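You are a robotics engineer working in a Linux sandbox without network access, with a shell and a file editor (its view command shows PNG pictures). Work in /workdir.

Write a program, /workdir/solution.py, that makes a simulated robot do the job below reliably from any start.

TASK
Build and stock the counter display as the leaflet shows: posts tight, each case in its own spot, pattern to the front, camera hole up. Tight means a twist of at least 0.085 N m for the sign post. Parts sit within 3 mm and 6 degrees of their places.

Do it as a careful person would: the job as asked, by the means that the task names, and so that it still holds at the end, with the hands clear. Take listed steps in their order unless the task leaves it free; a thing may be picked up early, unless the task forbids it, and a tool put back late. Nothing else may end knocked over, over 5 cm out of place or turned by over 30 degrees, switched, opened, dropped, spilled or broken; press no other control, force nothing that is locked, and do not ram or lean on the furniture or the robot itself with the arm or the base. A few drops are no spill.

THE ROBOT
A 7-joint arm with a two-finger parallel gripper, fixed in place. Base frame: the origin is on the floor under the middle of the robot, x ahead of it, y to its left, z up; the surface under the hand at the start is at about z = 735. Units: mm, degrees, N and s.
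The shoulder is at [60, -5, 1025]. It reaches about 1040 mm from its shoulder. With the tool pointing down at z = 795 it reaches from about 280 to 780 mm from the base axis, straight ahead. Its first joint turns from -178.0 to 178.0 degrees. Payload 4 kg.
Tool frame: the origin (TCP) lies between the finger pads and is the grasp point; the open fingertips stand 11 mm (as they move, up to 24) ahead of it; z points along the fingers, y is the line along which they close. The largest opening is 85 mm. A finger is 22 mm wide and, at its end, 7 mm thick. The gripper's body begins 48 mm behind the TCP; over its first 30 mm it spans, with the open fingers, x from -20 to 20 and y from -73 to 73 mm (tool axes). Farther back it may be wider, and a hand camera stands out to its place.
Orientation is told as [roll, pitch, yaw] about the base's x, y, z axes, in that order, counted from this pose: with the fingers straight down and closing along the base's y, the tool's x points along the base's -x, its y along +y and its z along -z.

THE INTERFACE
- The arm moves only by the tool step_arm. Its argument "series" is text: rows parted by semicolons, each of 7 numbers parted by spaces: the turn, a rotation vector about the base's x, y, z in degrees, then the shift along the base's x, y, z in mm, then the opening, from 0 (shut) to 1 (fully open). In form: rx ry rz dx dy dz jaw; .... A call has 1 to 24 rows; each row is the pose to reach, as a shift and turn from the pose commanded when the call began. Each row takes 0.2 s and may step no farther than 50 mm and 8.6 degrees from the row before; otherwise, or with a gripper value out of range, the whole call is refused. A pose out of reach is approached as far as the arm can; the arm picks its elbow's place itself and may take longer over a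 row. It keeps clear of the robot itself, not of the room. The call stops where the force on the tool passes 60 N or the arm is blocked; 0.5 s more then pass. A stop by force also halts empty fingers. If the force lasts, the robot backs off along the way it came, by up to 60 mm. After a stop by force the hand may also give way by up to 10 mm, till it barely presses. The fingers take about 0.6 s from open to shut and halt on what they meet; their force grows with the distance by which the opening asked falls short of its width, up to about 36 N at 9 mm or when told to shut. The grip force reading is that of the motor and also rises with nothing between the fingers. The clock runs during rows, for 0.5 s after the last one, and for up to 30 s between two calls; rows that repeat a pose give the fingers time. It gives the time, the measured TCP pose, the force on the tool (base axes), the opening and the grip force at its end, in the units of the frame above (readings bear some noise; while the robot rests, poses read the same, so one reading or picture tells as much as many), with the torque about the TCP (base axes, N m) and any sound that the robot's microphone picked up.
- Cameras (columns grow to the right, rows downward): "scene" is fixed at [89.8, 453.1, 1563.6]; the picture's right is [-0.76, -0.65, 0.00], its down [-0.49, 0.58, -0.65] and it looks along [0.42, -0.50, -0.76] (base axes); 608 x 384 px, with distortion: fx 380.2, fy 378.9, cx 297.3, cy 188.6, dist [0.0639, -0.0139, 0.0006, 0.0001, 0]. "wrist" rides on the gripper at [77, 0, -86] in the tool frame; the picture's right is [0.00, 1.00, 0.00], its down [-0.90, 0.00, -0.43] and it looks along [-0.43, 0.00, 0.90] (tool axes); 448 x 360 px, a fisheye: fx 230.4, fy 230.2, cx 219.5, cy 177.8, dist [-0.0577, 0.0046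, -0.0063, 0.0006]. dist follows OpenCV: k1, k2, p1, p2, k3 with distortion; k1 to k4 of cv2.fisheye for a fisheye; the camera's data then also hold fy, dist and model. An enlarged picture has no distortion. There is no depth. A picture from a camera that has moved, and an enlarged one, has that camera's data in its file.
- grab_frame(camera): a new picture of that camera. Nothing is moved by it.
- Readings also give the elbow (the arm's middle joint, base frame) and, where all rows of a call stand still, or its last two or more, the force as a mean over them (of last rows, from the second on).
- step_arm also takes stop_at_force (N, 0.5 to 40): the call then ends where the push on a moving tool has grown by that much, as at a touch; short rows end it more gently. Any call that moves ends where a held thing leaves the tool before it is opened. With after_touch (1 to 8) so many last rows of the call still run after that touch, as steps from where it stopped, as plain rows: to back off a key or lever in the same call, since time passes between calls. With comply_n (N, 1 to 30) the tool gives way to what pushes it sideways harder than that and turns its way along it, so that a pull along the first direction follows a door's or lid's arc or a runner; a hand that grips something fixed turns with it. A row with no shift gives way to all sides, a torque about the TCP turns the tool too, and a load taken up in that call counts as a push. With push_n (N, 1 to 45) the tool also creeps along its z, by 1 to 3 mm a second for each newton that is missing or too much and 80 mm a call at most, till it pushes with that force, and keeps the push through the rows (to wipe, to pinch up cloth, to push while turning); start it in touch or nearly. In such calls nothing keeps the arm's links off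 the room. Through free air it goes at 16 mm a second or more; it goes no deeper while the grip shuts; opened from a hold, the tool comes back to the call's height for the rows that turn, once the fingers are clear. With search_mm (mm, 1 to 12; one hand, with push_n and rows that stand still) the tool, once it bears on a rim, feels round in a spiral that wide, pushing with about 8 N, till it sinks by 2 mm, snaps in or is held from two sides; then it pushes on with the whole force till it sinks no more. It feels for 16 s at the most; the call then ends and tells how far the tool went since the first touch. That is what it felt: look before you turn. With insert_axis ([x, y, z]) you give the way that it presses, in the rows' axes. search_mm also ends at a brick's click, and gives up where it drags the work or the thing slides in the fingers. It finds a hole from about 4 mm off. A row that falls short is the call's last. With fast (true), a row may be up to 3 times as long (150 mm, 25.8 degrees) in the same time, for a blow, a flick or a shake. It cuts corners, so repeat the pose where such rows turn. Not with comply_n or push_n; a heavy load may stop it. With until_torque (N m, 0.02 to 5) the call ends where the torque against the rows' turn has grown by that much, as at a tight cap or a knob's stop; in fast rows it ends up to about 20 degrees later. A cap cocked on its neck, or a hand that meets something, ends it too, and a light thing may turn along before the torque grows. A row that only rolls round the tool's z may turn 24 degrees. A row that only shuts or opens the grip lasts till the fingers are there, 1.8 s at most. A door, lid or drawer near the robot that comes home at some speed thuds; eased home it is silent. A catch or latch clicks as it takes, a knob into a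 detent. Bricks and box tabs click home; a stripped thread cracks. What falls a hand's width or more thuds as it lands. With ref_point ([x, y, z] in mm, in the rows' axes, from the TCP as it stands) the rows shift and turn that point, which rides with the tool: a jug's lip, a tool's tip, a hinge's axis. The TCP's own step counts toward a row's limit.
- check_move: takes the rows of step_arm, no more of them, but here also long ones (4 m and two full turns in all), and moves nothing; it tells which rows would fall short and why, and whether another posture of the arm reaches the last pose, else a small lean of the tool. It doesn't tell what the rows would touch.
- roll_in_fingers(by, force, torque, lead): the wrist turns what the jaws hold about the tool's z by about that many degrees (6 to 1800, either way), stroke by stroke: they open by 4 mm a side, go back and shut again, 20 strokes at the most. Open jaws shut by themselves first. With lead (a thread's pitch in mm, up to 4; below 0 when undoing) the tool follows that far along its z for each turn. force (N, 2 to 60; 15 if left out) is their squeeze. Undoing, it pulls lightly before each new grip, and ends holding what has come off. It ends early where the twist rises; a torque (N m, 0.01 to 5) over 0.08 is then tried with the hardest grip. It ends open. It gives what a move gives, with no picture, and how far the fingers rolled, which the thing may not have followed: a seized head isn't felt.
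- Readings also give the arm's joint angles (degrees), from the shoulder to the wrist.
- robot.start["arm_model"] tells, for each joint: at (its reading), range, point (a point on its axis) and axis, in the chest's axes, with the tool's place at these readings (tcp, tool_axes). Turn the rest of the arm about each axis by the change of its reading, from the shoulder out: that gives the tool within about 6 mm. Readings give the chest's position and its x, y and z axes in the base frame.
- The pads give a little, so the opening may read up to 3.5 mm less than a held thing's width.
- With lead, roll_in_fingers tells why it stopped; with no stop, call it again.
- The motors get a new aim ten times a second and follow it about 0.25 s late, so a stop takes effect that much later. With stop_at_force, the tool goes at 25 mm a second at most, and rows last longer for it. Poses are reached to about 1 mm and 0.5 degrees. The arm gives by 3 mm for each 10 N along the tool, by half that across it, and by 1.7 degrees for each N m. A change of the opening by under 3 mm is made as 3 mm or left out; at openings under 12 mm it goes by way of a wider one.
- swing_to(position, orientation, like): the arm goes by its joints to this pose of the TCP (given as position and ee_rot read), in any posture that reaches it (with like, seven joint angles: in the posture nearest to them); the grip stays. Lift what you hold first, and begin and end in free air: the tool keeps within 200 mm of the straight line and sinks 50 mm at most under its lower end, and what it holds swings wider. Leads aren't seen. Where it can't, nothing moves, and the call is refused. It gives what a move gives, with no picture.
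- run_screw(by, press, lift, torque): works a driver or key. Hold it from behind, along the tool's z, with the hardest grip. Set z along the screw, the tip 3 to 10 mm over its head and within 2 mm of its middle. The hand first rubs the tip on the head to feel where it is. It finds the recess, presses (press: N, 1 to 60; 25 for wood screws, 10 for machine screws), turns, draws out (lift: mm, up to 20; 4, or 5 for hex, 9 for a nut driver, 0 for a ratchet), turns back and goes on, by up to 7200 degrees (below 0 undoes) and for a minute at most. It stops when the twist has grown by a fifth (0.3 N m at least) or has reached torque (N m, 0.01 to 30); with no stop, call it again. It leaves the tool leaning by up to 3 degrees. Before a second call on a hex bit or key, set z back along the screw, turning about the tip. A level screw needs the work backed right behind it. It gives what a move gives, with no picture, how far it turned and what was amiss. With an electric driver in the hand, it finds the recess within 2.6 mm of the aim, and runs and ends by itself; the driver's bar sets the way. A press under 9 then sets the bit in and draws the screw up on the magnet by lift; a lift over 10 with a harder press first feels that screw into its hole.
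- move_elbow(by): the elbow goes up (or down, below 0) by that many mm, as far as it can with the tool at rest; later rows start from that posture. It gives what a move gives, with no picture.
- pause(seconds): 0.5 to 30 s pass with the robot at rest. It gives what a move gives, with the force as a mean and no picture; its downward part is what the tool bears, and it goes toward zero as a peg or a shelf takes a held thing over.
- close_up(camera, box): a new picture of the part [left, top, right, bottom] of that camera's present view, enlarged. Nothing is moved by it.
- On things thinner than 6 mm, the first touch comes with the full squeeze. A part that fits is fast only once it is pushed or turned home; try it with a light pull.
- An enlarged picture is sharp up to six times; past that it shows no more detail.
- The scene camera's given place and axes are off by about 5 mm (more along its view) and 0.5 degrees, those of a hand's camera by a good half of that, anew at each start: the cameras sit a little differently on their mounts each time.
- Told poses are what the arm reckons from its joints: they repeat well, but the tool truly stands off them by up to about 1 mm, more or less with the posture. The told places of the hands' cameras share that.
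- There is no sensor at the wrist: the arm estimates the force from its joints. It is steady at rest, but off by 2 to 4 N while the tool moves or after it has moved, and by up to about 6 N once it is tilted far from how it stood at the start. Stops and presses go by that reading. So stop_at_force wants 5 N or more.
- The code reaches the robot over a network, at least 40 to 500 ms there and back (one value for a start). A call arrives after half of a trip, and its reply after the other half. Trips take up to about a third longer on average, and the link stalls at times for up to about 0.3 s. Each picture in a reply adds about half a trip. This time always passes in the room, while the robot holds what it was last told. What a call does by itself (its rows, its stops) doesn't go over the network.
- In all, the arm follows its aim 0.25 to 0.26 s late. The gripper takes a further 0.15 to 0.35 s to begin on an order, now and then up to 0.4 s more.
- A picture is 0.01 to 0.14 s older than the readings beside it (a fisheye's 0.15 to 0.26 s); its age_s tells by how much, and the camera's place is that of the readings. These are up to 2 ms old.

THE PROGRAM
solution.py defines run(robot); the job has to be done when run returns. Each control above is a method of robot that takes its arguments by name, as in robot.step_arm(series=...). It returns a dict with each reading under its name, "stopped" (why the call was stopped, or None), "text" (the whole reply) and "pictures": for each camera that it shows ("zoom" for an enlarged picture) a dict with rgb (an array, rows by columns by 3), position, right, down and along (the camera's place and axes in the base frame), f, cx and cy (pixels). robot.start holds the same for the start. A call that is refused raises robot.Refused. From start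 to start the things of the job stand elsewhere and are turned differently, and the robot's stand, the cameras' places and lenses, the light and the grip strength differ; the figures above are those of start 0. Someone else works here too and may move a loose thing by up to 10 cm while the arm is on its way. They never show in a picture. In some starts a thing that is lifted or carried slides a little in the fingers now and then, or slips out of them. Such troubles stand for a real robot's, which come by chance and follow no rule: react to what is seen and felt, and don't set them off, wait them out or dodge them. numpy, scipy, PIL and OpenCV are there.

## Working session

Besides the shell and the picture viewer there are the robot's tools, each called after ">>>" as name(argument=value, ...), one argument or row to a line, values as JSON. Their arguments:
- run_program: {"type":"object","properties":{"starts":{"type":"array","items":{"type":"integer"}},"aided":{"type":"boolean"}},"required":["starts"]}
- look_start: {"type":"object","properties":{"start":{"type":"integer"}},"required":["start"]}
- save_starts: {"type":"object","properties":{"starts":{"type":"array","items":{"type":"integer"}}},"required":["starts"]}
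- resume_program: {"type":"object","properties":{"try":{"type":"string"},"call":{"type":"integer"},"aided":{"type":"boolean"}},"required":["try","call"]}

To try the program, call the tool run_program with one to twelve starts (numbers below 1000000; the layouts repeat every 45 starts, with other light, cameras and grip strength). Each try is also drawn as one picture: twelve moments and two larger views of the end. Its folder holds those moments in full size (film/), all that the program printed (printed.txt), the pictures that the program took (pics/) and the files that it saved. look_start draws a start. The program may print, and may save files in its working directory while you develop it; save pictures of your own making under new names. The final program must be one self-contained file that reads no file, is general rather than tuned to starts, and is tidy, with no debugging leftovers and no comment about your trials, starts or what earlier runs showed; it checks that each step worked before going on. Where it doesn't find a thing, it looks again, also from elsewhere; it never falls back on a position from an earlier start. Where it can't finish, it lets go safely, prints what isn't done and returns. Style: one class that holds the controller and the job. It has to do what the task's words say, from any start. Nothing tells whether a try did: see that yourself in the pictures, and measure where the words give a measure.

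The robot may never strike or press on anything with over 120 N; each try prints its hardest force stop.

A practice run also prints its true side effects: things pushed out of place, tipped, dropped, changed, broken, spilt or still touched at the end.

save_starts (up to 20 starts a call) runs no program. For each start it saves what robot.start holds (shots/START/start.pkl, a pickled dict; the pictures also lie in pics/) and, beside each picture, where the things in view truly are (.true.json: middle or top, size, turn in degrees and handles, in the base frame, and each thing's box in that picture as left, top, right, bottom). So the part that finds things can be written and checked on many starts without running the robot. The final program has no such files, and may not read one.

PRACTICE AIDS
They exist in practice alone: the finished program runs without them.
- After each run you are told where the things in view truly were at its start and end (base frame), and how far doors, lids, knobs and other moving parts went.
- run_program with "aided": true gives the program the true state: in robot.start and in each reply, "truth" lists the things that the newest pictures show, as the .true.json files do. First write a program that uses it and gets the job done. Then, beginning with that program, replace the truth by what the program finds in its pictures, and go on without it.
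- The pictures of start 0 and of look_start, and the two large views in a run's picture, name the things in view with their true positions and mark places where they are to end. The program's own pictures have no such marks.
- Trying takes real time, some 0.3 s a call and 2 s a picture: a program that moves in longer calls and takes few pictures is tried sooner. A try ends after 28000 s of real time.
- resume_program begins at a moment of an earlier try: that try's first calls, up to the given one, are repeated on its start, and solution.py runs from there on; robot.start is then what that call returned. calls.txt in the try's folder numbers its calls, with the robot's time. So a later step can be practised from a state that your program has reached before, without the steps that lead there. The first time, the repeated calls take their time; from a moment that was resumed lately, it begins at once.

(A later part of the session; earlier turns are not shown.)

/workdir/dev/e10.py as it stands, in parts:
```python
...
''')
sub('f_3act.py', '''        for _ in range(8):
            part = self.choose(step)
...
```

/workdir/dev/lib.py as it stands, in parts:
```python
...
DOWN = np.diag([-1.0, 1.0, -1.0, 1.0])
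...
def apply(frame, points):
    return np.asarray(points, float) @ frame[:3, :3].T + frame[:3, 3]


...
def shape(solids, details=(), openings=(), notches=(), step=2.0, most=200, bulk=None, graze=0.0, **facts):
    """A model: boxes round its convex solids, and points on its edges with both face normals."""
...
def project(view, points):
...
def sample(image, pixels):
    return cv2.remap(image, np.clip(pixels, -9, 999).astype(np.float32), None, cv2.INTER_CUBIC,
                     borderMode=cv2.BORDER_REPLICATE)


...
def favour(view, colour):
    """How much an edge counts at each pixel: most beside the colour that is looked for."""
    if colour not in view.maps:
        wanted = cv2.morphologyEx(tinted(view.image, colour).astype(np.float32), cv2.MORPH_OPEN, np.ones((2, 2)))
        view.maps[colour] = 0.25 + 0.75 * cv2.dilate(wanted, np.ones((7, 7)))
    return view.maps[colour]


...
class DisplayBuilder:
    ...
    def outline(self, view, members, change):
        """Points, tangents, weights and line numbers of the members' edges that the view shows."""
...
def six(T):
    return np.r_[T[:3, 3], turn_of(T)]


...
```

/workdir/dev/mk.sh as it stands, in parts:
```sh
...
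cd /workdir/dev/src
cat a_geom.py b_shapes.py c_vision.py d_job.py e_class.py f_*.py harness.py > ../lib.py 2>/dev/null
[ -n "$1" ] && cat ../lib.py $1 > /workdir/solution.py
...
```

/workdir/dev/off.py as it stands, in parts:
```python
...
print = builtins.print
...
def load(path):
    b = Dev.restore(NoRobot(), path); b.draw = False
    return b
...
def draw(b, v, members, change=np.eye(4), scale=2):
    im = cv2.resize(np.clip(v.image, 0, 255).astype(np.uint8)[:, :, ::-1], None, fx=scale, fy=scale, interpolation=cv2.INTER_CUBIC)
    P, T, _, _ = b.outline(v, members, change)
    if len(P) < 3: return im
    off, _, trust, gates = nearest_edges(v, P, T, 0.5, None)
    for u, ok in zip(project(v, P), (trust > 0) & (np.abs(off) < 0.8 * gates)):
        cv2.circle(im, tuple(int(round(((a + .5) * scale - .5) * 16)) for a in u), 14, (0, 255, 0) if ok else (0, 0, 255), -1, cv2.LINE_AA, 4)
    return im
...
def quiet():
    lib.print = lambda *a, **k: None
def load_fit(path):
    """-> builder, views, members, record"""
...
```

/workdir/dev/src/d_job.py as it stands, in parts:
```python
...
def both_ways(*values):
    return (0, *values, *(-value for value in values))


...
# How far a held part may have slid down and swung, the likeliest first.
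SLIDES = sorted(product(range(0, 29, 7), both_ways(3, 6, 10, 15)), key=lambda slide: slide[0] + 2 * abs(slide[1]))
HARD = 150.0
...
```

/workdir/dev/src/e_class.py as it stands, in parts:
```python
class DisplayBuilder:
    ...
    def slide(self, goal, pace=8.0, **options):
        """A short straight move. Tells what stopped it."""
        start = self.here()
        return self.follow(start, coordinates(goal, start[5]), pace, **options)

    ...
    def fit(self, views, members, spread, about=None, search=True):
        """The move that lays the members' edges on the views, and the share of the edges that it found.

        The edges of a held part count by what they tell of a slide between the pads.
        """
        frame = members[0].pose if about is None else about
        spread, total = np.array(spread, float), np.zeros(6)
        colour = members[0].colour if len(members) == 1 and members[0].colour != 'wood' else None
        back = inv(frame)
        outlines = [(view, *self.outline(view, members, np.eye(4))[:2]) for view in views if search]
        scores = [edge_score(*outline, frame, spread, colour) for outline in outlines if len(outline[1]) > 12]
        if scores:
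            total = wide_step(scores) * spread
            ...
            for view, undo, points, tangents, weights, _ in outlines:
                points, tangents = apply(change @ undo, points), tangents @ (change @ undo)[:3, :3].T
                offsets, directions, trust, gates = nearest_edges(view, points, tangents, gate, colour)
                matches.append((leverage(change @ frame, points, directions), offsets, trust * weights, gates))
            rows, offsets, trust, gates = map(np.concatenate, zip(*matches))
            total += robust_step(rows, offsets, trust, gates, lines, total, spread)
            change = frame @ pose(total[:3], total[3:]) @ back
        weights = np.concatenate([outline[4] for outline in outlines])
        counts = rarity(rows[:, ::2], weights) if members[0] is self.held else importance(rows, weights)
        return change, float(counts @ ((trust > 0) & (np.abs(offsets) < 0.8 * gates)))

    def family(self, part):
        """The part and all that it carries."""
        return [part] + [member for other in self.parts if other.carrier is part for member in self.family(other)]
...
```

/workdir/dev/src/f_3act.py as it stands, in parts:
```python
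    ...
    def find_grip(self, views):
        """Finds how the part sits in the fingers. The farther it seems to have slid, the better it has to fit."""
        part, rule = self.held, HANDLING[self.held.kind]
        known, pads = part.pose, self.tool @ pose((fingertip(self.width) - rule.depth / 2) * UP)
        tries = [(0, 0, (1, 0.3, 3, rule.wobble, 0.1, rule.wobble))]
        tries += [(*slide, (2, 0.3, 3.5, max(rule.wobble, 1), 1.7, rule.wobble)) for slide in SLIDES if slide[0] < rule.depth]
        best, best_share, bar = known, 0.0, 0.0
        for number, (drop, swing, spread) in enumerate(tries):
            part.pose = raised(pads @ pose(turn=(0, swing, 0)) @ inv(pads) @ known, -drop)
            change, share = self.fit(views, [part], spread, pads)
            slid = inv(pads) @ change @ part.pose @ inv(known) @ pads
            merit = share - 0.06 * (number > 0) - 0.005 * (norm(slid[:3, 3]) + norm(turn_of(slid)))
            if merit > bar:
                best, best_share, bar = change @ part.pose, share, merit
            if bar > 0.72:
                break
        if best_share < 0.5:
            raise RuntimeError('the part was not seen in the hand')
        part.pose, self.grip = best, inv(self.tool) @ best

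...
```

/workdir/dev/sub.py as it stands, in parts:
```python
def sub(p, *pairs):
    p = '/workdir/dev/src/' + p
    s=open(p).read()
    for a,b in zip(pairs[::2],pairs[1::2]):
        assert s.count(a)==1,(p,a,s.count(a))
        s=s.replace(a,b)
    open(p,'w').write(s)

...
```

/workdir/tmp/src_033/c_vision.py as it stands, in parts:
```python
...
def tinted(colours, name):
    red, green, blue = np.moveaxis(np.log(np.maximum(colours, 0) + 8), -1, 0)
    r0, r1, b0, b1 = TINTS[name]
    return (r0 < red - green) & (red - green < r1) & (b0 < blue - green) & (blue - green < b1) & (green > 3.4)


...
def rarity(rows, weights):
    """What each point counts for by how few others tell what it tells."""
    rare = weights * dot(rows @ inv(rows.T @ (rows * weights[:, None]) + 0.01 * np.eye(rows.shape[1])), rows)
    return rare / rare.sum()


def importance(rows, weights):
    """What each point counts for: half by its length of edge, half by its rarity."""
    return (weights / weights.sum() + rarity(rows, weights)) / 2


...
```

```bash
cd /workdir/dev; cat off.py; cat t35.py; sed -n 1,200p src/a_geom.py | grep -n "def coordinates" -A22; grep -n "def levelled" -A8 src/a_geom.py; head -22 src/a_geom.py
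```

```text
import sys, json, glob, pickle, os
sys.path.insert(0, '/workdir/dev')
import lib
from lib import *
import builtins
print = builtins.print
lib.print = builtins.print
class NoRobot:
    n = 0
def load(path):
    b = Dev.restore(NoRobot(), path); b.draw = False
    return b
def pic(path):
    d = json.load(open(path.replace('.png', '.json')))
    d['rgb'] = cv2.imread(path)[:, :, ::-1]
    return d
def view_of(b, path, width=85.0, wide=None):
    d = pic(path)
    v = b.as_view(d)
    if wide: tool = b.as_view(pic(wide)).told @ inv(b.mount)
    else: tool = v.told @ inv(b.mount)
    v.tool = tool
    v.hand = moved(tool, hand_boxes(width))
    return v
def draw(b, v, members, change=np.eye(4), scale=2):
    im = cv2.resize(np.clip(v.image, 0, 255).astype(np.uint8)[:, :, ::-1], None, fx=scale, fy=scale, interpolation=cv2.INTER_CUBIC)
    P, T, _, _ = b.outline(v, members, change)
    if len(P) < 3: return im
    off, _, trust, gates = nearest_edges(v, P, T, 0.5, None)
    for u, ok in zip(project(v, P), (trust > 0) & (np.abs(off) < 0.8 * gates)):
        cv2.circle(im, tuple(int(round(((a + .5) * scale - .5) * 16)) for a in u), 14, (0, 255, 0) if ok else (0, 0, 255), -1, cv2.LINE_AA, 4)
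    return im
def pic_of(run, call):
    d = '/workdir/runs/' + run
    looks = [int(l.split()[0]) for l in open(d + '/calls.txt') if 'close_up' in l or 'grab_frame' in l]
    files = sorted((f for f in glob.glob(d + '/pics/*.png') if not os.path.basename(f).startswith('000')), key=lambda f: int(os.path.basename(f).split('_')[0]))
    return files[looks.index(call)]
def quiet():
    lib.print = lambda *a, **k: None
def load_fit(path):
    """-> builder, views, members, record"""
    d = pickle.load(open(path, 'rb')); run = path.split('/')[-3]
    b = DisplayBuilder.__new__(DisplayBuilder); b.keep_out = d['keep_out']
    members = [b.new_part(p['kind'], p['colour'], p['pose']) for p in d['members']]
    b.parts = [b.new_part(p['kind'], p['colour'], p['pose']) for p in d['parts']] + members
    views = []
    for v in d['views']:
        v = SimpleNamespace(**v, maps={})
        v.image = cv2.GaussianBlur(np.asarray(cv2.imread(pic_of(run, v.call))[:, :, ::-1], np.float32), (0, 0), 0.7); views.append(v)
    return b, views, members, d
def last_state(run, upto=1e9):
    fs = [f for f in glob.glob(f'/workdir/runs/{run}/st/*.pkl') if int(os.path.basename(f)[:-4]) <= upto]
    return load(max(fs, key=lambda f: int(os.path.basename(f)[:-4])))
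from off import *
import re, time
quiet()
def views_at(b,run,call):
    looks=[int(l.split()[0]) for l in open(f'/workdir/runs/{run}/calls.txt') if 'close_up' in l]
    k=looks.index(call); out=[]
    for c in looks[k-1:k+1]:
        L=[l for l in open(f'/workdir/runs/{run}/moves.txt') if int(l.split()[0])<=c and ' step_arm ' in l][-1]
        a=re.findall(r'\[[^\]]*\]',L)
        b.reading.update(position=eval(a[0]),ee_rot=eval(a[1]),grip_width=85.0)
        out.append(b.as_view(pic(pic_of(run,c))))
    return out
def case(a):
    run,call=a.split(':'); call=int(call)
    b=last_state(run,call); b.misses=[]; part=next(p for p in b.parts if p.lost); step=next(s for s in b.steps if s.part is part)
    return b,step,part,views_at(b,run,call)
if __name__=='__main__':
  rows=[]
  for a in sys.argv[1:]:
    b,step,part,views=case(a)
    last=np.r_[apply(part.pose, part.shape.corners.mean(0))[:2], b.deck]
    G=b.fallen_poses(part,views,last,220)
    ok=b.refit(part,views,G,FALLEN_ROUNDS)
    print(a,len(G),ok,(inv(b.plinth.pose)@part.pose)[:3,3].round(),(inv(b.plinth.pose)@part.pose)[:3,2].round(2),['%.2f'%b.fit([v],[part],(.1,)*6,search=False)[1] for v in views])
    rows.append(np.vstack([cv2.resize(draw(b,v,[part]),(430,430),interpolation=cv2.INTER_AREA) for v in views]))
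  cv2.imwrite('/workdir/tmp/m.png',np.hstack(rows))
70:def coordinates(tool, near):
71-    """Place, lean about x and y, and yaw of a tool pose; the yaw is counted nearest to near."""
72-    lean = unit(np.cross(-UP, tool[:3, 2])) * angle(-UP, tool[:3, 2])
73-    level = pose(turn=-lean) @ tool @ DOWN
74-    yaw = np.degrees(np.arctan2(level[1, 0], level[0, 0]))
75-    return np.r_[tool[:3, 3], lean[:2], yaw + 360 * round((near - yaw) / 360)]
76-
77-
78-def tool_pose(coords):
79-    coords = np.array(coords, float)
80-    return pose(coords[..., :3], coords[..., 3:] * (1, 1, 0)) @ pose(turn=coords[..., 3:] * UP) @ DOWN
81-
82-
83-def box(low, high):
84-    """A box as five rows: its three axes, its middle and its half sides."""
85-    low, high = np.array(low, float), np.array(high, float)
86-    return np.vstack([np.eye(3), (low + high) / 2, np.abs(high - low) / 2])
87-
88-
89-def moved(frame, boxes):
90-    """The boxes as seen from outside a frame, or from outside each of a stack of frames."""
91-    frame = frame[..., None, :, :]
92-    rows = boxes[:, :4] @ np.swapaxes(frame[..., :3, :3], -1, -2)
49:def levelled(frame, height, top=0.0):
50-    """The pose stood upright at a height, under the point that lies so far up its z."""
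51-    return pose((*apply(frame, top * UP)[:2], height), np.degrees(np.arctan2(frame[1, 0], frame[0, 0])) * UP)
52-
53-
54-def apply(frame, points):
55-    return np.asarray(points, float) @ frame[:3, :3].T + frame[:3, 3]
56-
57-
"""Builds and stocks the counter display in the order of its leaflet.

The wrist camera is calibrated on the plinth. Every part is found by its colour and outline and is
measured by laying a model of its edges on close-ups: before it is taken, in the hand just above
its seat, and after it is let go. Grips and routes are chosen against a box model of the bench.
Lengths are in mm and angles in degrees. A part's x runs along its length, its y to its back.
"""
from contextlib import suppress
from functools import partial
from itertools import product
from types import SimpleNamespace

import cv2
import numpy as np
from numpy.linalg import inv, norm
from scipy.optimize import least_squares, linear_sum_assignment
from scipy.sparse.csgraph import dijkstra
from scipy.spatial import ConvexHull
from scipy.spatial.transform import Rotation

DOWN = np.diag([-1.0, 1.0, -1.0, 1.0])
UP = np.array([0.0, 0.0, 1.0])
```

```bash
cd /workdir/dev; cat > t39.py <<'E'
from off import *
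import collections
quiet()
res=collections.defaultdict(list)
for run in sys.argv[1:]:
    fs=sorted(glob.glob(f'/workdir/runs/{run}/fits/*.pkl'),key=lambda f:int(os.path.basename(f).split('_')[1]))
    for f in fs[:420]:
        kind=f[:-4].split('_')[-1]
        if kind not in ('case','holder','card','sign','riser'): continue
        d=pickle.load(open(f,'rb'))
        if d['share']<0.72 or (kind=='holder' and np.random.rand()<0.7): continue
        b,views,members,d=load_fit(f); part=members[0]
        t=w=0
        for v in views:
            P,T,W,_=b.outline(v,members,d['change'])
            if len(P)<3: continue
            fav=sample(favour(v,part.colour),project(v,P)[None])[0]>0.6
            t+=fav@W; w+=W.sum()
        res[kind,part.colour,d['held']].append((t/w,run[4:]+'/'+os.path.basename(f)[:-4]))
for k,v in sorted(res.items()):
    v.sort(); x=np.array([a for a,_ in v])
    print(k,len(v),np.percentile(x,[0,5,25,50]).round(2),[n for a,n in v[:2]])
E
timeout 550 python t39.py 040_start46 040_start47 040_start55 040_start53 040_start64 040_start59 033_start0 033_start9 033_start12 033_start13
```

```text
('card', 'red', False) 34 [0.66 0.67 0.67 0.78] ['start59/1106_440_card', 'start59/1225_502_card']
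('card', 'red', True) 20 [0.84 0.85 0.91 0.97] ['start53/1027_374_card', 'start64/993_392_card']
('card', 'yellow', False) 33 [0.02 0.51 0.74 0.92] ['start55/848_381_card', 'start59/1109_442_card']
('card', 'yellow', True) 20 [0.59 0.68 0.77 0.84] ['start59/1052_421_card', 'start55/789_359_card']
('case', 'blue', False) 33 [0.4  0.55 0.8  0.89] ['start13/915_380_case', 'start9/627_327_case']
('case', 'blue', True) 18 [0.34 0.36 0.53 0.67] ['start9/648_331_case', 'start13/763_328_case']
('case', 'green', False) 46 [0.37 0.42 0.66 0.77] ['start9/795_377_case', 'start9/795_376_case']
('case', 'green', True) 18 [0.47 0.55 0.66 0.76] ['start9/690_342_case', 'start9/694_345_case']
('case', 'orange', False) 72 [0.36 0.66 0.93 0.97] ['start59/718_304_case', 'start59/718_305_case']
('case', 'orange', True) 50 [0.47 0.69 0.79 0.8 ] ['start55/591_301_case', 'start59/512_231_case']
('case', 'teal', False) 53 [0.54 0.67 0.93 0.97] ['start53/506_229_case', 'start12/465_218_case']
('case', 'teal', True) 19 [0.5  0.55 0.64 0.74] ['start53/523_233_case', 'start12/481_222_case']
('case', 'white', False) 61 [0.53 0.64 0.81 0.97] ['start9/801_383_case', 'start13/710_313_case']
('case', 'white', True) 20 [0.8  0.82 0.94 0.99] ['start64/600_263_case', 'start13/726_317_case']
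('case', 'yellow', False) 54 [0.37 0.52 0.91 0.97] ['start59/715_302_case', 'start59/715_301_case']
('case', 'yellow', True) 18 [0.44 0.52 0.57 0.63] ['start59/576_250_case', 'start0/625_284_case']
('holder', 'purple', False) 183 [0.04 0.13 0.82 0.91] ['start53/685_281_holder', 'start53/787_314_holder']
('holder', 'purple', True) 43 [0.78 0.84 0.86 0.95] ['start12/256_154_holder', 'start9/404_258_holder']
('riser', 'white', False) 86 [0.61 0.66 0.81 1.  ] ['start9/173_161_riser', 'start53/186_139_riser']
('riser', 'white', True) 40 [0.6  0.61 0.77 0.96] ['start64/155_124_riser', 'start13/158_118_riser']
('sign', 'purple', False) 56 [0.71 0.73 0.75 0.79] ['start53/1075_399_sign', 'start13/943_397_sign']
('sign', 'purple', True) 19 [0.88 0.91 0.95 1.  ] ['start9/438_267_sign', 'start12/449_213_sign']
```

```bash
cd /workdir/dev; cp -r src /workdir/tmp/src_040; python - <<'E'
from sub import sub
sub('c_vision.py',
"""    return (r0 < red - green) & (red - green < r1) & (b0 < blue - green) & (blue - green < b1) & (green > 3.4)""",
"""    lit = np.max([red - 0.5, green, blue - 0.5], 0) > 3.4
    return (r0 < red - green) & (red - green < r1) & (b0 < blue - green) & (blue - green < b1) & lit""")
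sub('e_class.py',
"""        The edges of a held part count by what they tell of a slide between the pads.
""","""        The edges of a held part count by what they tell of a slide between the pads. Edges that seldom have the
        part's colour beside them are those of something else.
""",
"""        counts = rarity(rows[:, ::2], weights) if members[0] is self.held else importance(rows, weights)
        return change, float(counts @ ((trust > 0) & (np.abs(offsets) < 0.8 * gates)))""",
"""        counts = rarity(rows[:, ::2], weights) if members[0] is self.held else importance(rows, weights)
        coloured = np.concatenate([sample(favour(view, colour), project(view, apply(change @ undo, points))[None])[0]
                                   for view, undo, points, *_ in outlines]) > 0.6
        found = (trust > 0) & (np.abs(offsets) < 0.8 * gates)
        return change, float(counts @ found * min(1.0, 0.2 + 2 * np.average(coloured, weights=weights)))""")
sub('f_3act.py',
"""        tries += [(*slide, (2, 0.3, 3.5, max(rule.wobble, 1), 1.7, rule.wobble)) for slide in SLIDES if slide[0] < rule.depth]
""","""        lever, down = apply(inv(pads) @ known, part.shape.corners.mean(0)), -pads[2, :3]
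        hanging = np.degrees(np.arctan2(down[0], down[2]) - np.arctan2(lever[0], lever[2]))
        tries += [(drop, swing, (2, 0.3, 3.5, max(rule.wobble, 1), 1.7, rule.wobble)) for drop, swing in SLIDES
                  if drop < rule.depth and min(hanging, -7) - 4 < swing < max(hanging, 7) + 4]
""")
sub('d_job.py',"""SLIDES = sorted(product(range(0, 29, 7), both_ways(3, 6, 10, 15)), key=lambda slide: slide[0] + 2 * abs(slide[1]))""",
"""SLIDES = sorted(product(range(0, 29, 7), both_ways(3, 6, 10, 14, 18, 22, 26, 30)),
                key=lambda slide: slide[0] + 2 * abs(slide[1]))""")
E
./mk.sh main_all.py; cat > t40.py <<'E'
from off import *
import time
quiet()
def test(f):
    b,views,members,d=load_fit(f); part=members[0]
    tool=views[0].tool
    b.reading=dict(position=tool[:3,3],ee_rot=Rotation.from_matrix((tool@inv(DOWN))[:3,:3]).as_euler('xyz',degrees=True))
    b.held=part; b.width=2*part.shape.face[1]; b.grip=inv(tool)@part.pose; b.parking=False; g0=b.grip; t=time.time()
    try: b.find_grip(views)
    except RuntimeError as e: print(e)
    print(f[-34:],'was %.2f'%d['share'],'now %.2f'%b.fit(views,[part],(.1,)*6,search=False)[1],six(b.grip@inv(g0)).round(1),'%.1fs'%(time.time()-t))
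    return [cv2.resize(draw(b,v,[part]),(430,430),interpolation=cv2.INTER_AREA) for v in views[:2]]
if __name__=='__main__':
    ims=sum((test('/workdir/runs/'+a.replace(':','/fits/')+'.pkl') for a in sys.argv[1:]),[])
    cv2.imwrite('/workdir/tmp/m.png',np.hstack(ims[:4]))
E
python t40.py 040_start63:632_284_case 040_start64:$(ls /workdir/runs/040_start64/fits | grep "^46[23]_.*case" | head -1 | sed 's/.pkl//')
```

```text
/040_start63/fits/632_284_case.pkl was 0.26 now 0.80 [-7.1  0.4 12.9 -1.4 25.1 -0.4] 3.1s
/040_start64/fits/463_216_case.pkl was 0.27 now 0.86 [-2.4  0.5  7.7 -0.1  9.3 -0.9] 3.3s
```

View /workdir/tmp/m.png

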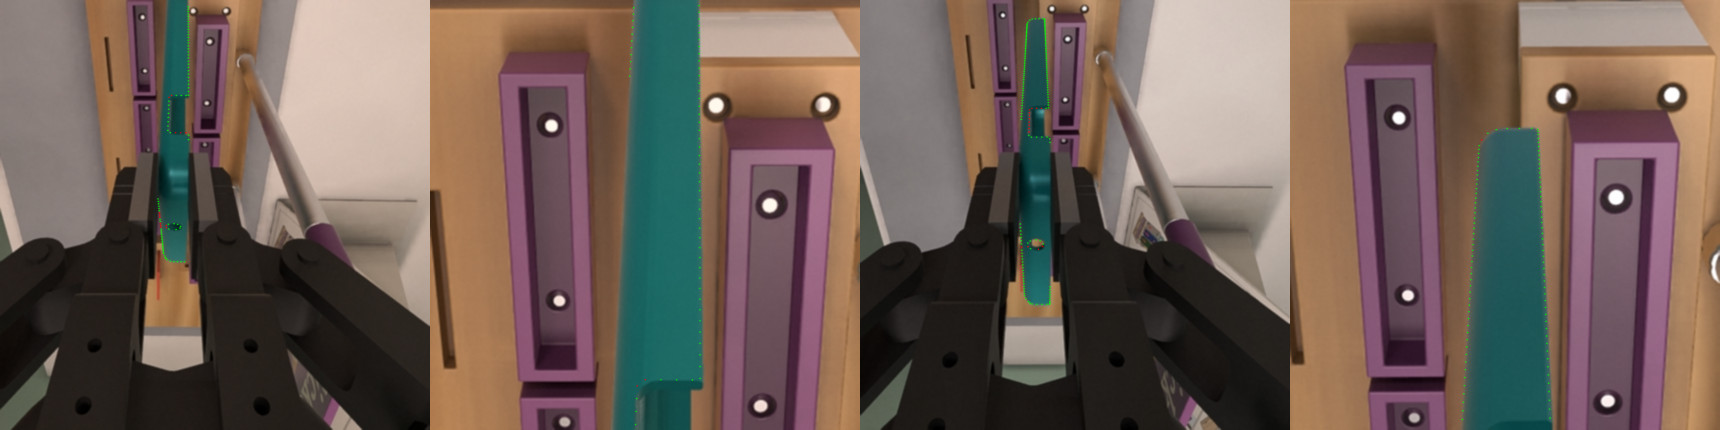

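```bash
cd /workdir/dev; cat > t41.py <<'E'
import re,sys,glob,numpy as np
for d in sorted(sum((glob.glob('/workdir/runs/%s_*'%a) for a in sys.argv[1:]),[])):
    try: L=open(d+'/moves.txt').read().split('\n')
    except FileNotFoundError: continue
    stops=set(map(int,re.findall(r'\[(\d+)\] step_arm stopped',open(d+'/log.txt').read())))
    steps=[(int(m.group(2)),) for m in re.finditer(r'(saved at call) (\d+)',open(d+'/log.txt').read())]
    prev=None; short=[]; bends=[]; j3=[]
    for l in L:
        a=re.findall(r'\[[^\]]*\]',l)
        if len(a)<4: continue
        n=int(l.split()[0]); p=np.array(eval(a[0])); j=eval(a[3]); bends.append((j[5],n)); j3.append((abs(j[2]),n))
        if ' step_arm ' in l and prev is not None and n not in stops:
            c=np.array(l.split(']')[-1].split()[3:6],float); e=np.linalg.norm(p-prev-c)
            if e>10: short.append((n,int(e)))
        prev=p
    print(d[14:],len(L),'short',len(short),short[:4],'minbend',min(bends),'maxj3',max(j3))
E
python t41.py 033 036 037 038 040 | cut -c1-170
```

```text
033_start0 860 short 0 [] minbend (-6.8, 781) maxj3 (46.7, 258)
033_start1 2290 short 6 [(86, 13), (89, 14), (291, 35), (295, 11)] minbend (9.3, 2201) maxj3 (52.3, 320)
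033_start10 1492 short 0 [] minbend (-15.4, 1422) maxj3 (72.1, 490)
033_start12 822 short 0 [] minbend (-10.3, 761) maxj3 (63.6, 710)
033_start13 947 short 0 [] minbend (-4.3, 848) maxj3 (53.4, 120)
033_start14 1159 short 0 [] minbend (-7.2, 1076) maxj3 (71.8, 1)
033_start6 875 short 0 [] minbend (4.5, 735) maxj3 (47.6, 191)
033_start9 819 short 12 [(792, 36), (793, 96), (796, 119), (799, 193)] minbend (-117.7, 817) maxj3 (129.0, 818)
036_start0 155 short 0 [] minbend (58.1, 11) maxj3 (43.1, 139)
036_start1 236 short 3 [(71, 43), (74, 41), (79, 25)] minbend (14.7, 163) maxj3 (59.8, 88)
036_start2 123 short 0 [] minbend (56.2, 27) maxj3 (50.1, 7)
036_start3 109 short 0 [] minbend (60.1, 11) maxj3 (45.6, 8)
036_start4 127 short 0 [] minbend (64.0, 11) maxj3 (46.0, 8)
036_start5 109 short 0 [] minbend (62.8, 12) maxj3 (41.7, 19)
036_start6 120 short 0 [] minbend (58.9, 27) maxj3 (23.8, 11)
036_start7 136 short 0 [] minbend (58.3, 10) maxj3 (88.5, 1)
037_start1 141 short 0 [] minbend (61.6, 12) maxj3 (47.6, 7)
037_start2 147 short 6 [(110, 29), (111, 37), (138, 23), (141, 174)] minbend (-117.5, 145) maxj3 (109.3, 111)
037_start3 113 short 1 [(57, 16)] minbend (59.7, 11) maxj3 (45.8, 8)
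037_start4 216 short 0 [] minbend (21.2, 172) maxj3 (54.3, 103)
037_start5 121 short 0 [] minbend (63.1, 12) maxj3 (41.3, 19)
037_start8 222 short 0 [] minbend (3.3, 205) maxj3 (62.8, 205)
038_start0 892 short 1 [(333, 46)] minbend (8.3, 223) maxj3 (55.9, 584)
038_start16 719 short 0 [] minbend (10.9, 449) maxj3 (57.1, 612)
038_start17 756 short 0 [] minbend (7.2, 374) maxj3 (49.0, 10)
038_start18 1060 short 128 [(747, 41), (790, 22), (792, 39), (793, 42)] minbend (-118.0, 1058) maxj3 (149.0, 790)
038_start2 910 short 1 [(162, 21)] minbend (9.4, 817) maxj3 (59.7, 818)
038_start8 753 short 0 [] minbend (22.4, 619) maxj3 (45.7, 628)
040_start46 1110 short 0 [] minbend (-11.9, 1061) maxj3 (57.4, 685)
040_start47 846 short 0 [] minbend (7.4, 773) maxj3 (44.6, 758)
040_start53 1082 short 121 [(2, 66), (4, 356), (557, 200), (558, 200)] minbend (1.7, 1032) maxj3 (65.9, 987)
040_start55 873 short 0 [] minbend (2.5, 802) maxj3 (54.5, 812)
040_start59 1391 short 146 [(567, 13), (737, 19), (740, 189), (767, 92)] minbend (-118.1, 786) maxj3 (145.7, 979)
040_start61 1231 short 10 [(78, 10), (321, 22), (359, 16), (363, 51)] minbend (-98.0, 369) maxj3 (137.4, 369)
040_start63 1734 short 2 [(681, 20), (683, 21)] minbend (8.1, 1540) maxj3 (61.1, 155)
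040_start64 1038 short 1 [(479, 11)] minbend (8.4, 995) maxj3 (65.4, 950)
```

```bash
cd /workdir/dev/src; wc -l *; cat a_geom.py b_shapes.py
```

```text
   167 a_geom.py
   137 b_shapes.py
   186 c_vision.py
    96 d_job.py
   358 e_class.py
   264 f_1find.py
   123 f_2plan.py
   296 f_3act.py
    99 f_4job.py
   182 harness.py
    10 main_all.py
    17 main_collect.py
    15 main_drop.py
     4 main_final.py
    23 main_photo.py
    16 main_post.py
    34 main_post2.py
     6 main_prep.py
    13 main_steps.py
    28 main_trim.py
    27 main_win.py
    46 main_win2.py
    21 main_x.py
  2168 total
"""Builds and stocks the counter display in the order of its leaflet.

The wrist camera is calibrated on the plinth. Every part is found by its colour and outline and is
measured by laying a model of its edges on close-ups: before it is taken, in the hand just above
its seat, and after it is let go. Grips and routes are chosen against a box model of the bench.
Lengths are in mm and angles in degrees. A part's x runs along its length, its y to its back.
"""
from contextlib import suppress
from functools import partial
from itertools import product
from types import SimpleNamespace

import cv2
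import numpy as np
from numpy.linalg import inv, norm
from scipy.optimize import least_squares, linear_sum_assignment
from scipy.sparse.csgraph import dijkstra
from scipy.spatial import ConvexHull
from scipy.spatial.transform import Rotation

DOWN = np.diag([-1.0, 1.0, -1.0, 1.0])
UP = np.array([0.0, 0.0, 1.0])
AXES = np.vstack([np.eye(3), -np.eye(3)])
UPPER_ARM, FOREARM, WRIST = 420.8, 314.3, 309.4
FULL_OPENING = 85.0
BENCH, MAT = 735.0, 741.0
BEVEL, GRAZE = 0.2, 0.07


# ---------------------------------------------------------------- poses and boxes

def pose(shift=(0, 0, 0), turn=(0, 0, 0)):
    """The 4 x 4 pose (or a stack of them) of a shift and a rotation vector."""
    shift, turn = np.broadcast_arrays(np.array(shift, float), np.array(turn, float))
    out = np.tile(np.eye(4), shift.shape[:-1] + (1, 1))
    out[..., :3, :3] = Rotation.from_rotvec(np.radians(turn)).as_matrix()
    out[..., :3, 3] = shift
    return out


def turn_of(frame):
    return Rotation.from_matrix(frame[..., :3, :3]).as_rotvec(degrees=True)


def raised(frame, by):
    return pose((0, 0, by)) @ frame


def levelled(frame, height, top=0.0):
    """The pose stood upright at a height, under the point that lies so far up its z."""
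    return pose((*apply(frame, top * UP)[:2], height), np.degrees(np.arctan2(frame[1, 0], frame[0, 0])) * UP)


def apply(frame, points):
    return np.asarray(points, float) @ frame[:3, :3].T + frame[:3, 3]


def unit(vectors):
    return vectors / (norm(vectors, axis=-1, keepdims=True) + 1e-12)


def dot(a, b):
    return (a * b).sum(-1)


def angle(a, b):
    return np.degrees(np.arccos(np.clip(dot(unit(a), unit(b)), -1, 1)))


def coordinates(tool, near):
    """Place, lean about x and y, and yaw of a tool pose; the yaw is counted nearest to near."""
    lean = unit(np.cross(-UP, tool[:3, 2])) * angle(-UP, tool[:3, 2])
    level = pose(turn=-lean) @ tool @ DOWN
    yaw = np.degrees(np.arctan2(level[1, 0], level[0, 0]))
    return np.r_[tool[:3, 3], lean[:2], yaw + 360 * round((near - yaw) / 360)]


def tool_pose(coords):
    coords = np.array(coords, float)
    return pose(coords[..., :3], coords[..., 3:] * (1, 1, 0)) @ pose(turn=coords[..., 3:] * UP) @ DOWN


def box(low, high):
    """A box as five rows: its three axes, its middle and its half sides."""
    low, high = np.array(low, float), np.array(high, float)
    return np.vstack([np.eye(3), (low + high) / 2, np.abs(high - low) / 2])


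def moved(frame, boxes):
    """The boxes as seen from outside a frame, or from outside each of a stack of frames."""
    frame = frame[..., None, :, :]
    rows = boxes[:, :4] @ np.swapaxes(frame[..., :3, :3], -1, -2)
    rows[..., 3, :] += frame[..., :3, 3]
    return np.concatenate([rows, np.broadcast_to(boxes[:, 4:], rows[..., :1, :].shape)], -2)


def lowest(frames, boxes):
    """For each frame, the height of the lowest corner of the boxes that ride on it."""
    riding = moved(frames, boxes)
    return (riding[..., 3, 2] - dot(np.abs(riding[..., :3, 2]), riding[..., 4, :])).min(-1)


def clearance(frames, moving, fixed, enough=25.0):
    """For each frame, the least gap between the boxes that ride on it and the fixed ones."""
    riding = moved(frames, moving)
    spans = [(np.abs(b[..., :3, :]) * b[..., 4, :, None]).sum(-2) for b in (riding, fixed)]
    apart = np.abs(riding[:, :, None, 3] - fixed[:, 3]) - spans[0][:, :, None] - spans[1]
    frame, i, j = np.nonzero(apart.max(-1) < enough)
    a, b = riding[frame, i], fixed[j]
    crossed = np.cross(a[:, :3, None], b[:, None, :3]).reshape(-1, 9, 3)
    crossed = np.where(norm(crossed, axis=2, keepdims=True) > 1e-3, unit(crossed), UP)
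    axes = np.concatenate([a[:, :3], b[:, :3], crossed], 1)
    gaps = np.abs(dot(axes, (a - b)[:, None, 3]))
    for side in (a, b):
        gaps -= dot(np.abs(axes @ np.swapaxes(side[:, :3], 1, 2)), side[:, None, 4])
    least = np.full(len(frames), enough)
    np.minimum.at(least, frame, gaps.max(1))
    return least


def hidden(points, eye, boxes, pad=0.0, behind_only=False):
    """Which points the boxes hide from the eye."""
    origin = dot(boxes[:, :3], (eye - boxes[:, 3])[:, None])
    ray = np.einsum('mij,nj->nmi', boxes[:, :3], points - eye) + 1e-9
    half = np.maximum(boxes[:, 4] + pad, 0.01)
    a, b = (-half - origin) / ray, (half - origin) / ray
    enter, leave = np.minimum(a, b).max(2), np.maximum(a, b).min(2)
    return ((enter < leave) & (enter > 0) & ((leave if behind_only else enter) < 1)).any(1)


# ---------------------------------------------------------------- the hand

def fingertip(opening):
    """How far the fingertips stand ahead of the TCP."""
    return np.sqrt(57.5 ** 2 - (opening / 2 - 5.7) ** 2) - 33


def link(a, b, width, radius=6.0):
    """The box of a finger link between two joints given as (y, z)."""
    a, b = np.r_[0.0, a], np.r_[0.0, b]
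    along = unit(b - a)
    half = width, radius, (norm(b - a) + radius) / 2
    return np.array([(1, 0, 0), np.cross(along, (1, 0, 0)), along, (a + b) / 2, half])


def drum(radius, low, high):
    bar = box((-radius, -0.41 * radius, low), (radius, 0.41 * radius, high))
    return list(moved(pose(turn=np.outer([0, 45, 90, 135], UP)), bar[None])[:, 0])


def hand_boxes(opening):
    """The gripper, its camera and the wrist in the tool frame."""
    pad, tip = opening / 2, fingertip(opening)
    knuckle = (pad + 25.2, tip - 50.5)
    crank = (np.interp(opening, (0, 12, 24, 85), (55, 57.5, 59.5, 62)),
             np.interp(opening, (0, 12, 24, 85), (-63, -66, -70, -87)))
    finger = np.array([box((-11, pad, tip - 37.5), (11, pad + 7, tip)),
                       box((-7.5, pad + 7, tip - 46), (7.5, pad + 13.3, tip - 6.5)),
                       link((pad + 8, tip - 38), knuckle, 13), link(knuckle, crank, 13),
                       link(crank, (30.6, -93), 17.5), link((13.2, -77.5), (pad + 7.5, tip - 44), 19.5)])
    body = [box((-14, -28, -70), (14, 28, -48)), box((-26, -42, -102), (26, 42, -70)),
            box((-52, -17, -120), (0, 17, -84)), box((0, -15, -130), (55, 15, -98)),
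            box((62, -14, -120), (98, 14, -82)), box((0, -47, -180), (77, 47, -142))]
    return np.array([*finger, *moved(pose(turn=(0, 0, 180)), finger), *body,
                     *drum(38, -142, -100), *drum(46, -260, -142), box((-60, -60, -360), (60, 60, -260))])


# ---------------------------------------------------------------- the parts

def oblong(x, y, z, at=(0, 0)):
    return np.array([(-x, -y, z), (x, -y, z), (x, y, z), (-x, y, z)], float) + (*at, 0)


def ring(radius, z, at=(0, 0), sides=24):
    turns = np.arange(sides) * 2 * np.pi / sides
    return np.c_[at[0] + radius * np.cos(turns), at[1] + radius * np.sin(turns), np.full(sides, z)]


def block(x, y, low, high, at=(0, 0)):
    return np.vstack([oblong(x, y, low, at), oblong(x, y, high, at)])


def rod(at, *profile):
    return np.vstack([ring(radius, z, at) for radius, z in profile])


def pin(x, y, foot):
    return rod((x, y), (3, foot), (3, foot + 5), (1.9, foot + 7))


def socket(x, y):
    """The rim of a hole for a pin in the underside of a part."""
    return ring(3.6, 0, (x, y))[::-1]


def rounded(x, low, high, radius, y, inset=0.0):
    """An upright oblong with round corners."""
    turns = np.radians(np.arange(0, 91, 15))
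    arc = (radius - inset) * np.c_[np.cos(turns), np.sin(turns)]
    top = np.vstack([arc + (x - radius, 0), (arc * (-1, 1))[::-1] - (x - radius, 0)])
    rim = np.vstack([top + (0, high - radius), (0, low + radius) - top])
    return np.c_[rim[:, 0], np.full(len(rim), y), rim[:, 1]]


def solid_edges(points):
    hull = ConvexHull(points)
    normals = hull.equations[:, :3]
    return [(*points[np.intersect1d(hull.simplices[i], hull.simplices[j])], normals[i], normals[j])
            for i, near in enumerate(hull.neighbors) for j in near
            if i < j and normals[i] @ normals[j] < 0.9999]


def notch(x, low, high):
    """The cut for the buttons in a side of a case, which is open to the back."""
    return np.array([(x, -2, low), (x, 5.7, low), (x, 5.7, high), (x, -2, high)])[::int(np.sign(x))]


def shape(solids, details=(), openings=(), notches=(), step=2.0, most=200, bulk=None, graze=0.0, **facts):
    """A model: boxes round its convex solids, and points on its edges with both face normals."""
    edges = [edge for points in (*solids, *details) for edge in solid_edges(points)]
    for loop in (*openings, *notches):
        face = unit(np.cross(loop[1] - loop[0], loop[2] - loop[1]))
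        edges += [(a, b, face, face) for a, b in zip(loop, np.roll(loop, 1, 0))]
    samples, lines, owed = [], [], 0.0
    for line, (a, b, one, other) in enumerate(edges):
        count, owed = divmod(owed + min(norm(b - a) / step, most), 1)
        samples += [(a + (b - a) * (k + 0.5) / count, unit(b - a), one, other) for k in range(int(count))]
        lines += [line] * int(count)
    samples, lines = np.array(samples), np.array(lines)
    for x, _, z in (loop.T for loop in notches):
        points = samples[:, 0]
        cut = (np.abs(points[:, :2] - (x[0], 5.7)).max(1) < 0.1) & (z.min() < points[:, 2]) & (points[:, 2] < z.max())
        samples, lines = samples[~cut], lines[~cut]
    solids = solids if bulk is None else [*solids, bulk]
    boxes = np.array([box(points.min(0), points.max(0)) for points in (*solids, *details)])
    every = np.vstack(solids)
    corners = np.array(list(product(*zip(every.min(0), every.max(0)))))
    return SimpleNamespace(edges=samples, lines=lines, boxes=boxes[:len(solids)], pins=boxes[len(solids):],
                           corners=corners, step=step, graze=graze, **facts)


def resting(model, top):
    """The pose in which a model lies on the origin with one of its axes up and its longer side along x."""
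    frame = pose(turn=(np.cross(top, UP) if top[2] == 0 else AXES[0]) * angle(top, UP))
    frame = pose(turn=90 * UP * np.argmax(np.ptp(apply(frame, model.corners), axis=0)[:2])) @ frame
    corners = apply(frame, model.corners)
    return pose(-np.r_[corners.mean(0)[:2], corners[:, 2].min()]) @ frame


def end_for_end(model, frames):
    """The poses, and those in which a model fills the same space turned by half a turn."""
    middle = pose(model.corners.mean(0))
    return [frame @ flip for frame in frames for flip in middle @ pose(turn=180 * np.eye(4, 3)) @ inv(middle)]


SIDES = (-1, 1)
COLUMNS = (-100.4, 0.0, 100.4)
HOLDER_PINS = [x + 28 * side for x in COLUMNS for side in SIDES]
FRONT_ROW, BACK_ROW, POST_ROW, CARD_ROW = -30.0, 28.0, 71.0, -68.0
RACK_ROWS = range(-125, 126, 50)
RISER_X, POST_X, CARD_X, CORNER = 150.4, 85.0, 75.0, 12.0
RISER_TOP, SHELF_TOP, HOLDER_FLOOR, SHOULDER, SLOT_DEPTH = 60.0, 10.0, 8.0, 235.0, 10.0

SHAPES = {
    'plinth': shape(
        [block(160, 85, -18, 0)],
        [pin(x, FRONT_ROW, 0) for x in HOLDER_PINS]
        + [pin(RISER_X * i, BACK_ROW + 13 * j, 0) for i, j in product(SIDES, SIDES)]
        + [rod((POST_X * i, POST_ROW), (3, 0), (3, 13), (2.3, 14)) for i in SIDES],
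        [oblong(30.7, 2, 0, (CARD_X * i, CARD_ROW)) for i in SIDES], step=3.0, face=(160, 85, 0)),
    'slot': shape([block(30.7, 2, -SLOT_DEPTH, 0)], step=1.5),
    'tray': shape([block(100, 100, -16, 0)], step=3.0, face=(100, 100, 0)),
    'rack': shape([block(54, 145, -21, 0)], [], [oblong(43.5, 6.2, 0, (0, y)) for y in RACK_ROWS],
                  step=3.0, face=(54, 145, 0)),
    'post': shape(
        [rod((0, 0), (6.9, 16), (6.9, SHOULDER)), rod((0, 0), (3, SHOULDER), (3, SHOULDER + 19), (1.2, SHOULDER + 22))],
        [], [ring(8.8, 16)], step=0.8, most=30, face=(7, 7, SHOULDER), bulk=block(9, 9, 0, 16)),
    'riser': shape([block(23, 9, 0, RISER_TOP)], [pin(13 * i, 0, RISER_TOP) for i in SIDES],
                   [socket(13 * i, 0) for i in SIDES], step=1.5, face=(23, 9, RISER_TOP)),
    'shelf': shape(
        [block(160, 22.75, 0, SHELF_TOP)], [pin(x, 0, SHELF_TOP) for x in HOLDER_PINS],
        [rim for i, j in product(SIDES, SIDES)
         for rim in (ring(3.6, SHELF_TOP, (RISER_X * i, 13 * j)), socket(RISER_X * i, 13 * j))],
        face=(160, 23, SHELF_TOP)),
    'holder': shape([block(47.3, 11.9, 0, 26)], [], [oblong(43.8, 6.65, 26), socket(-28, 0), socket(28, 0)],
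                    face=(47.3, 12, 26)),
    'sign': shape(
        [block(77.5, 2.5, 0, 50)] + [rod((POST_X * i, 0), (7.5, 0), (7.5, 30)) for i in SIDES], [],
        [ring(4, 30, (POST_X * i, 0)) for i in SIDES], face=(77.5, 2.5, 50)),
    'case': shape(
        [np.vstack([rounded(42.7, 0, 149, CORNER, y, inset)
                    for y, inset in ((5.7, 0), (-1.2, 0), (-3, 0.35), (-4.4, 1.3), (-5.35, 2.8), (-5.7, 4.5))])],
        [], [ring(3, 149, (-9.4, 0))], [notch(-42.7, 108.5, 127), notch(42.7, 98.5, 125)],
        graze=GRAZE, face=(42.7, 5.7, 149)),
    'card': shape([block(30, 1.5, 0, 46)], step=1.5, face=(30, 1.5, 46)),
}

# Bounds of log(red / green) and log(blue / green).
TINTS = {'wood': (0.1, 0.48, -0.75, -0.15), 'purple': (0.12, 1.2, 0.1, 1.2), 'white': (-0.12, 0.12, -0.15, 0.15),
         'orange': (0.5, 1.6, -3.0, -0.17), 'yellow': (-0.05, 0.4, -3.0, -0.75), 'red': (0.55, 2.5, -0.45, 0.15),
         'green': (-3.0, -0.3, -2.0, -0.22), 'teal': (-3.0, -0.3, -0.2, 0.22), 'blue': (-3.0, 0.1, 0.28, 3.0),
         None: (-9.0, 9.0, -9.0, 9.0)}
```

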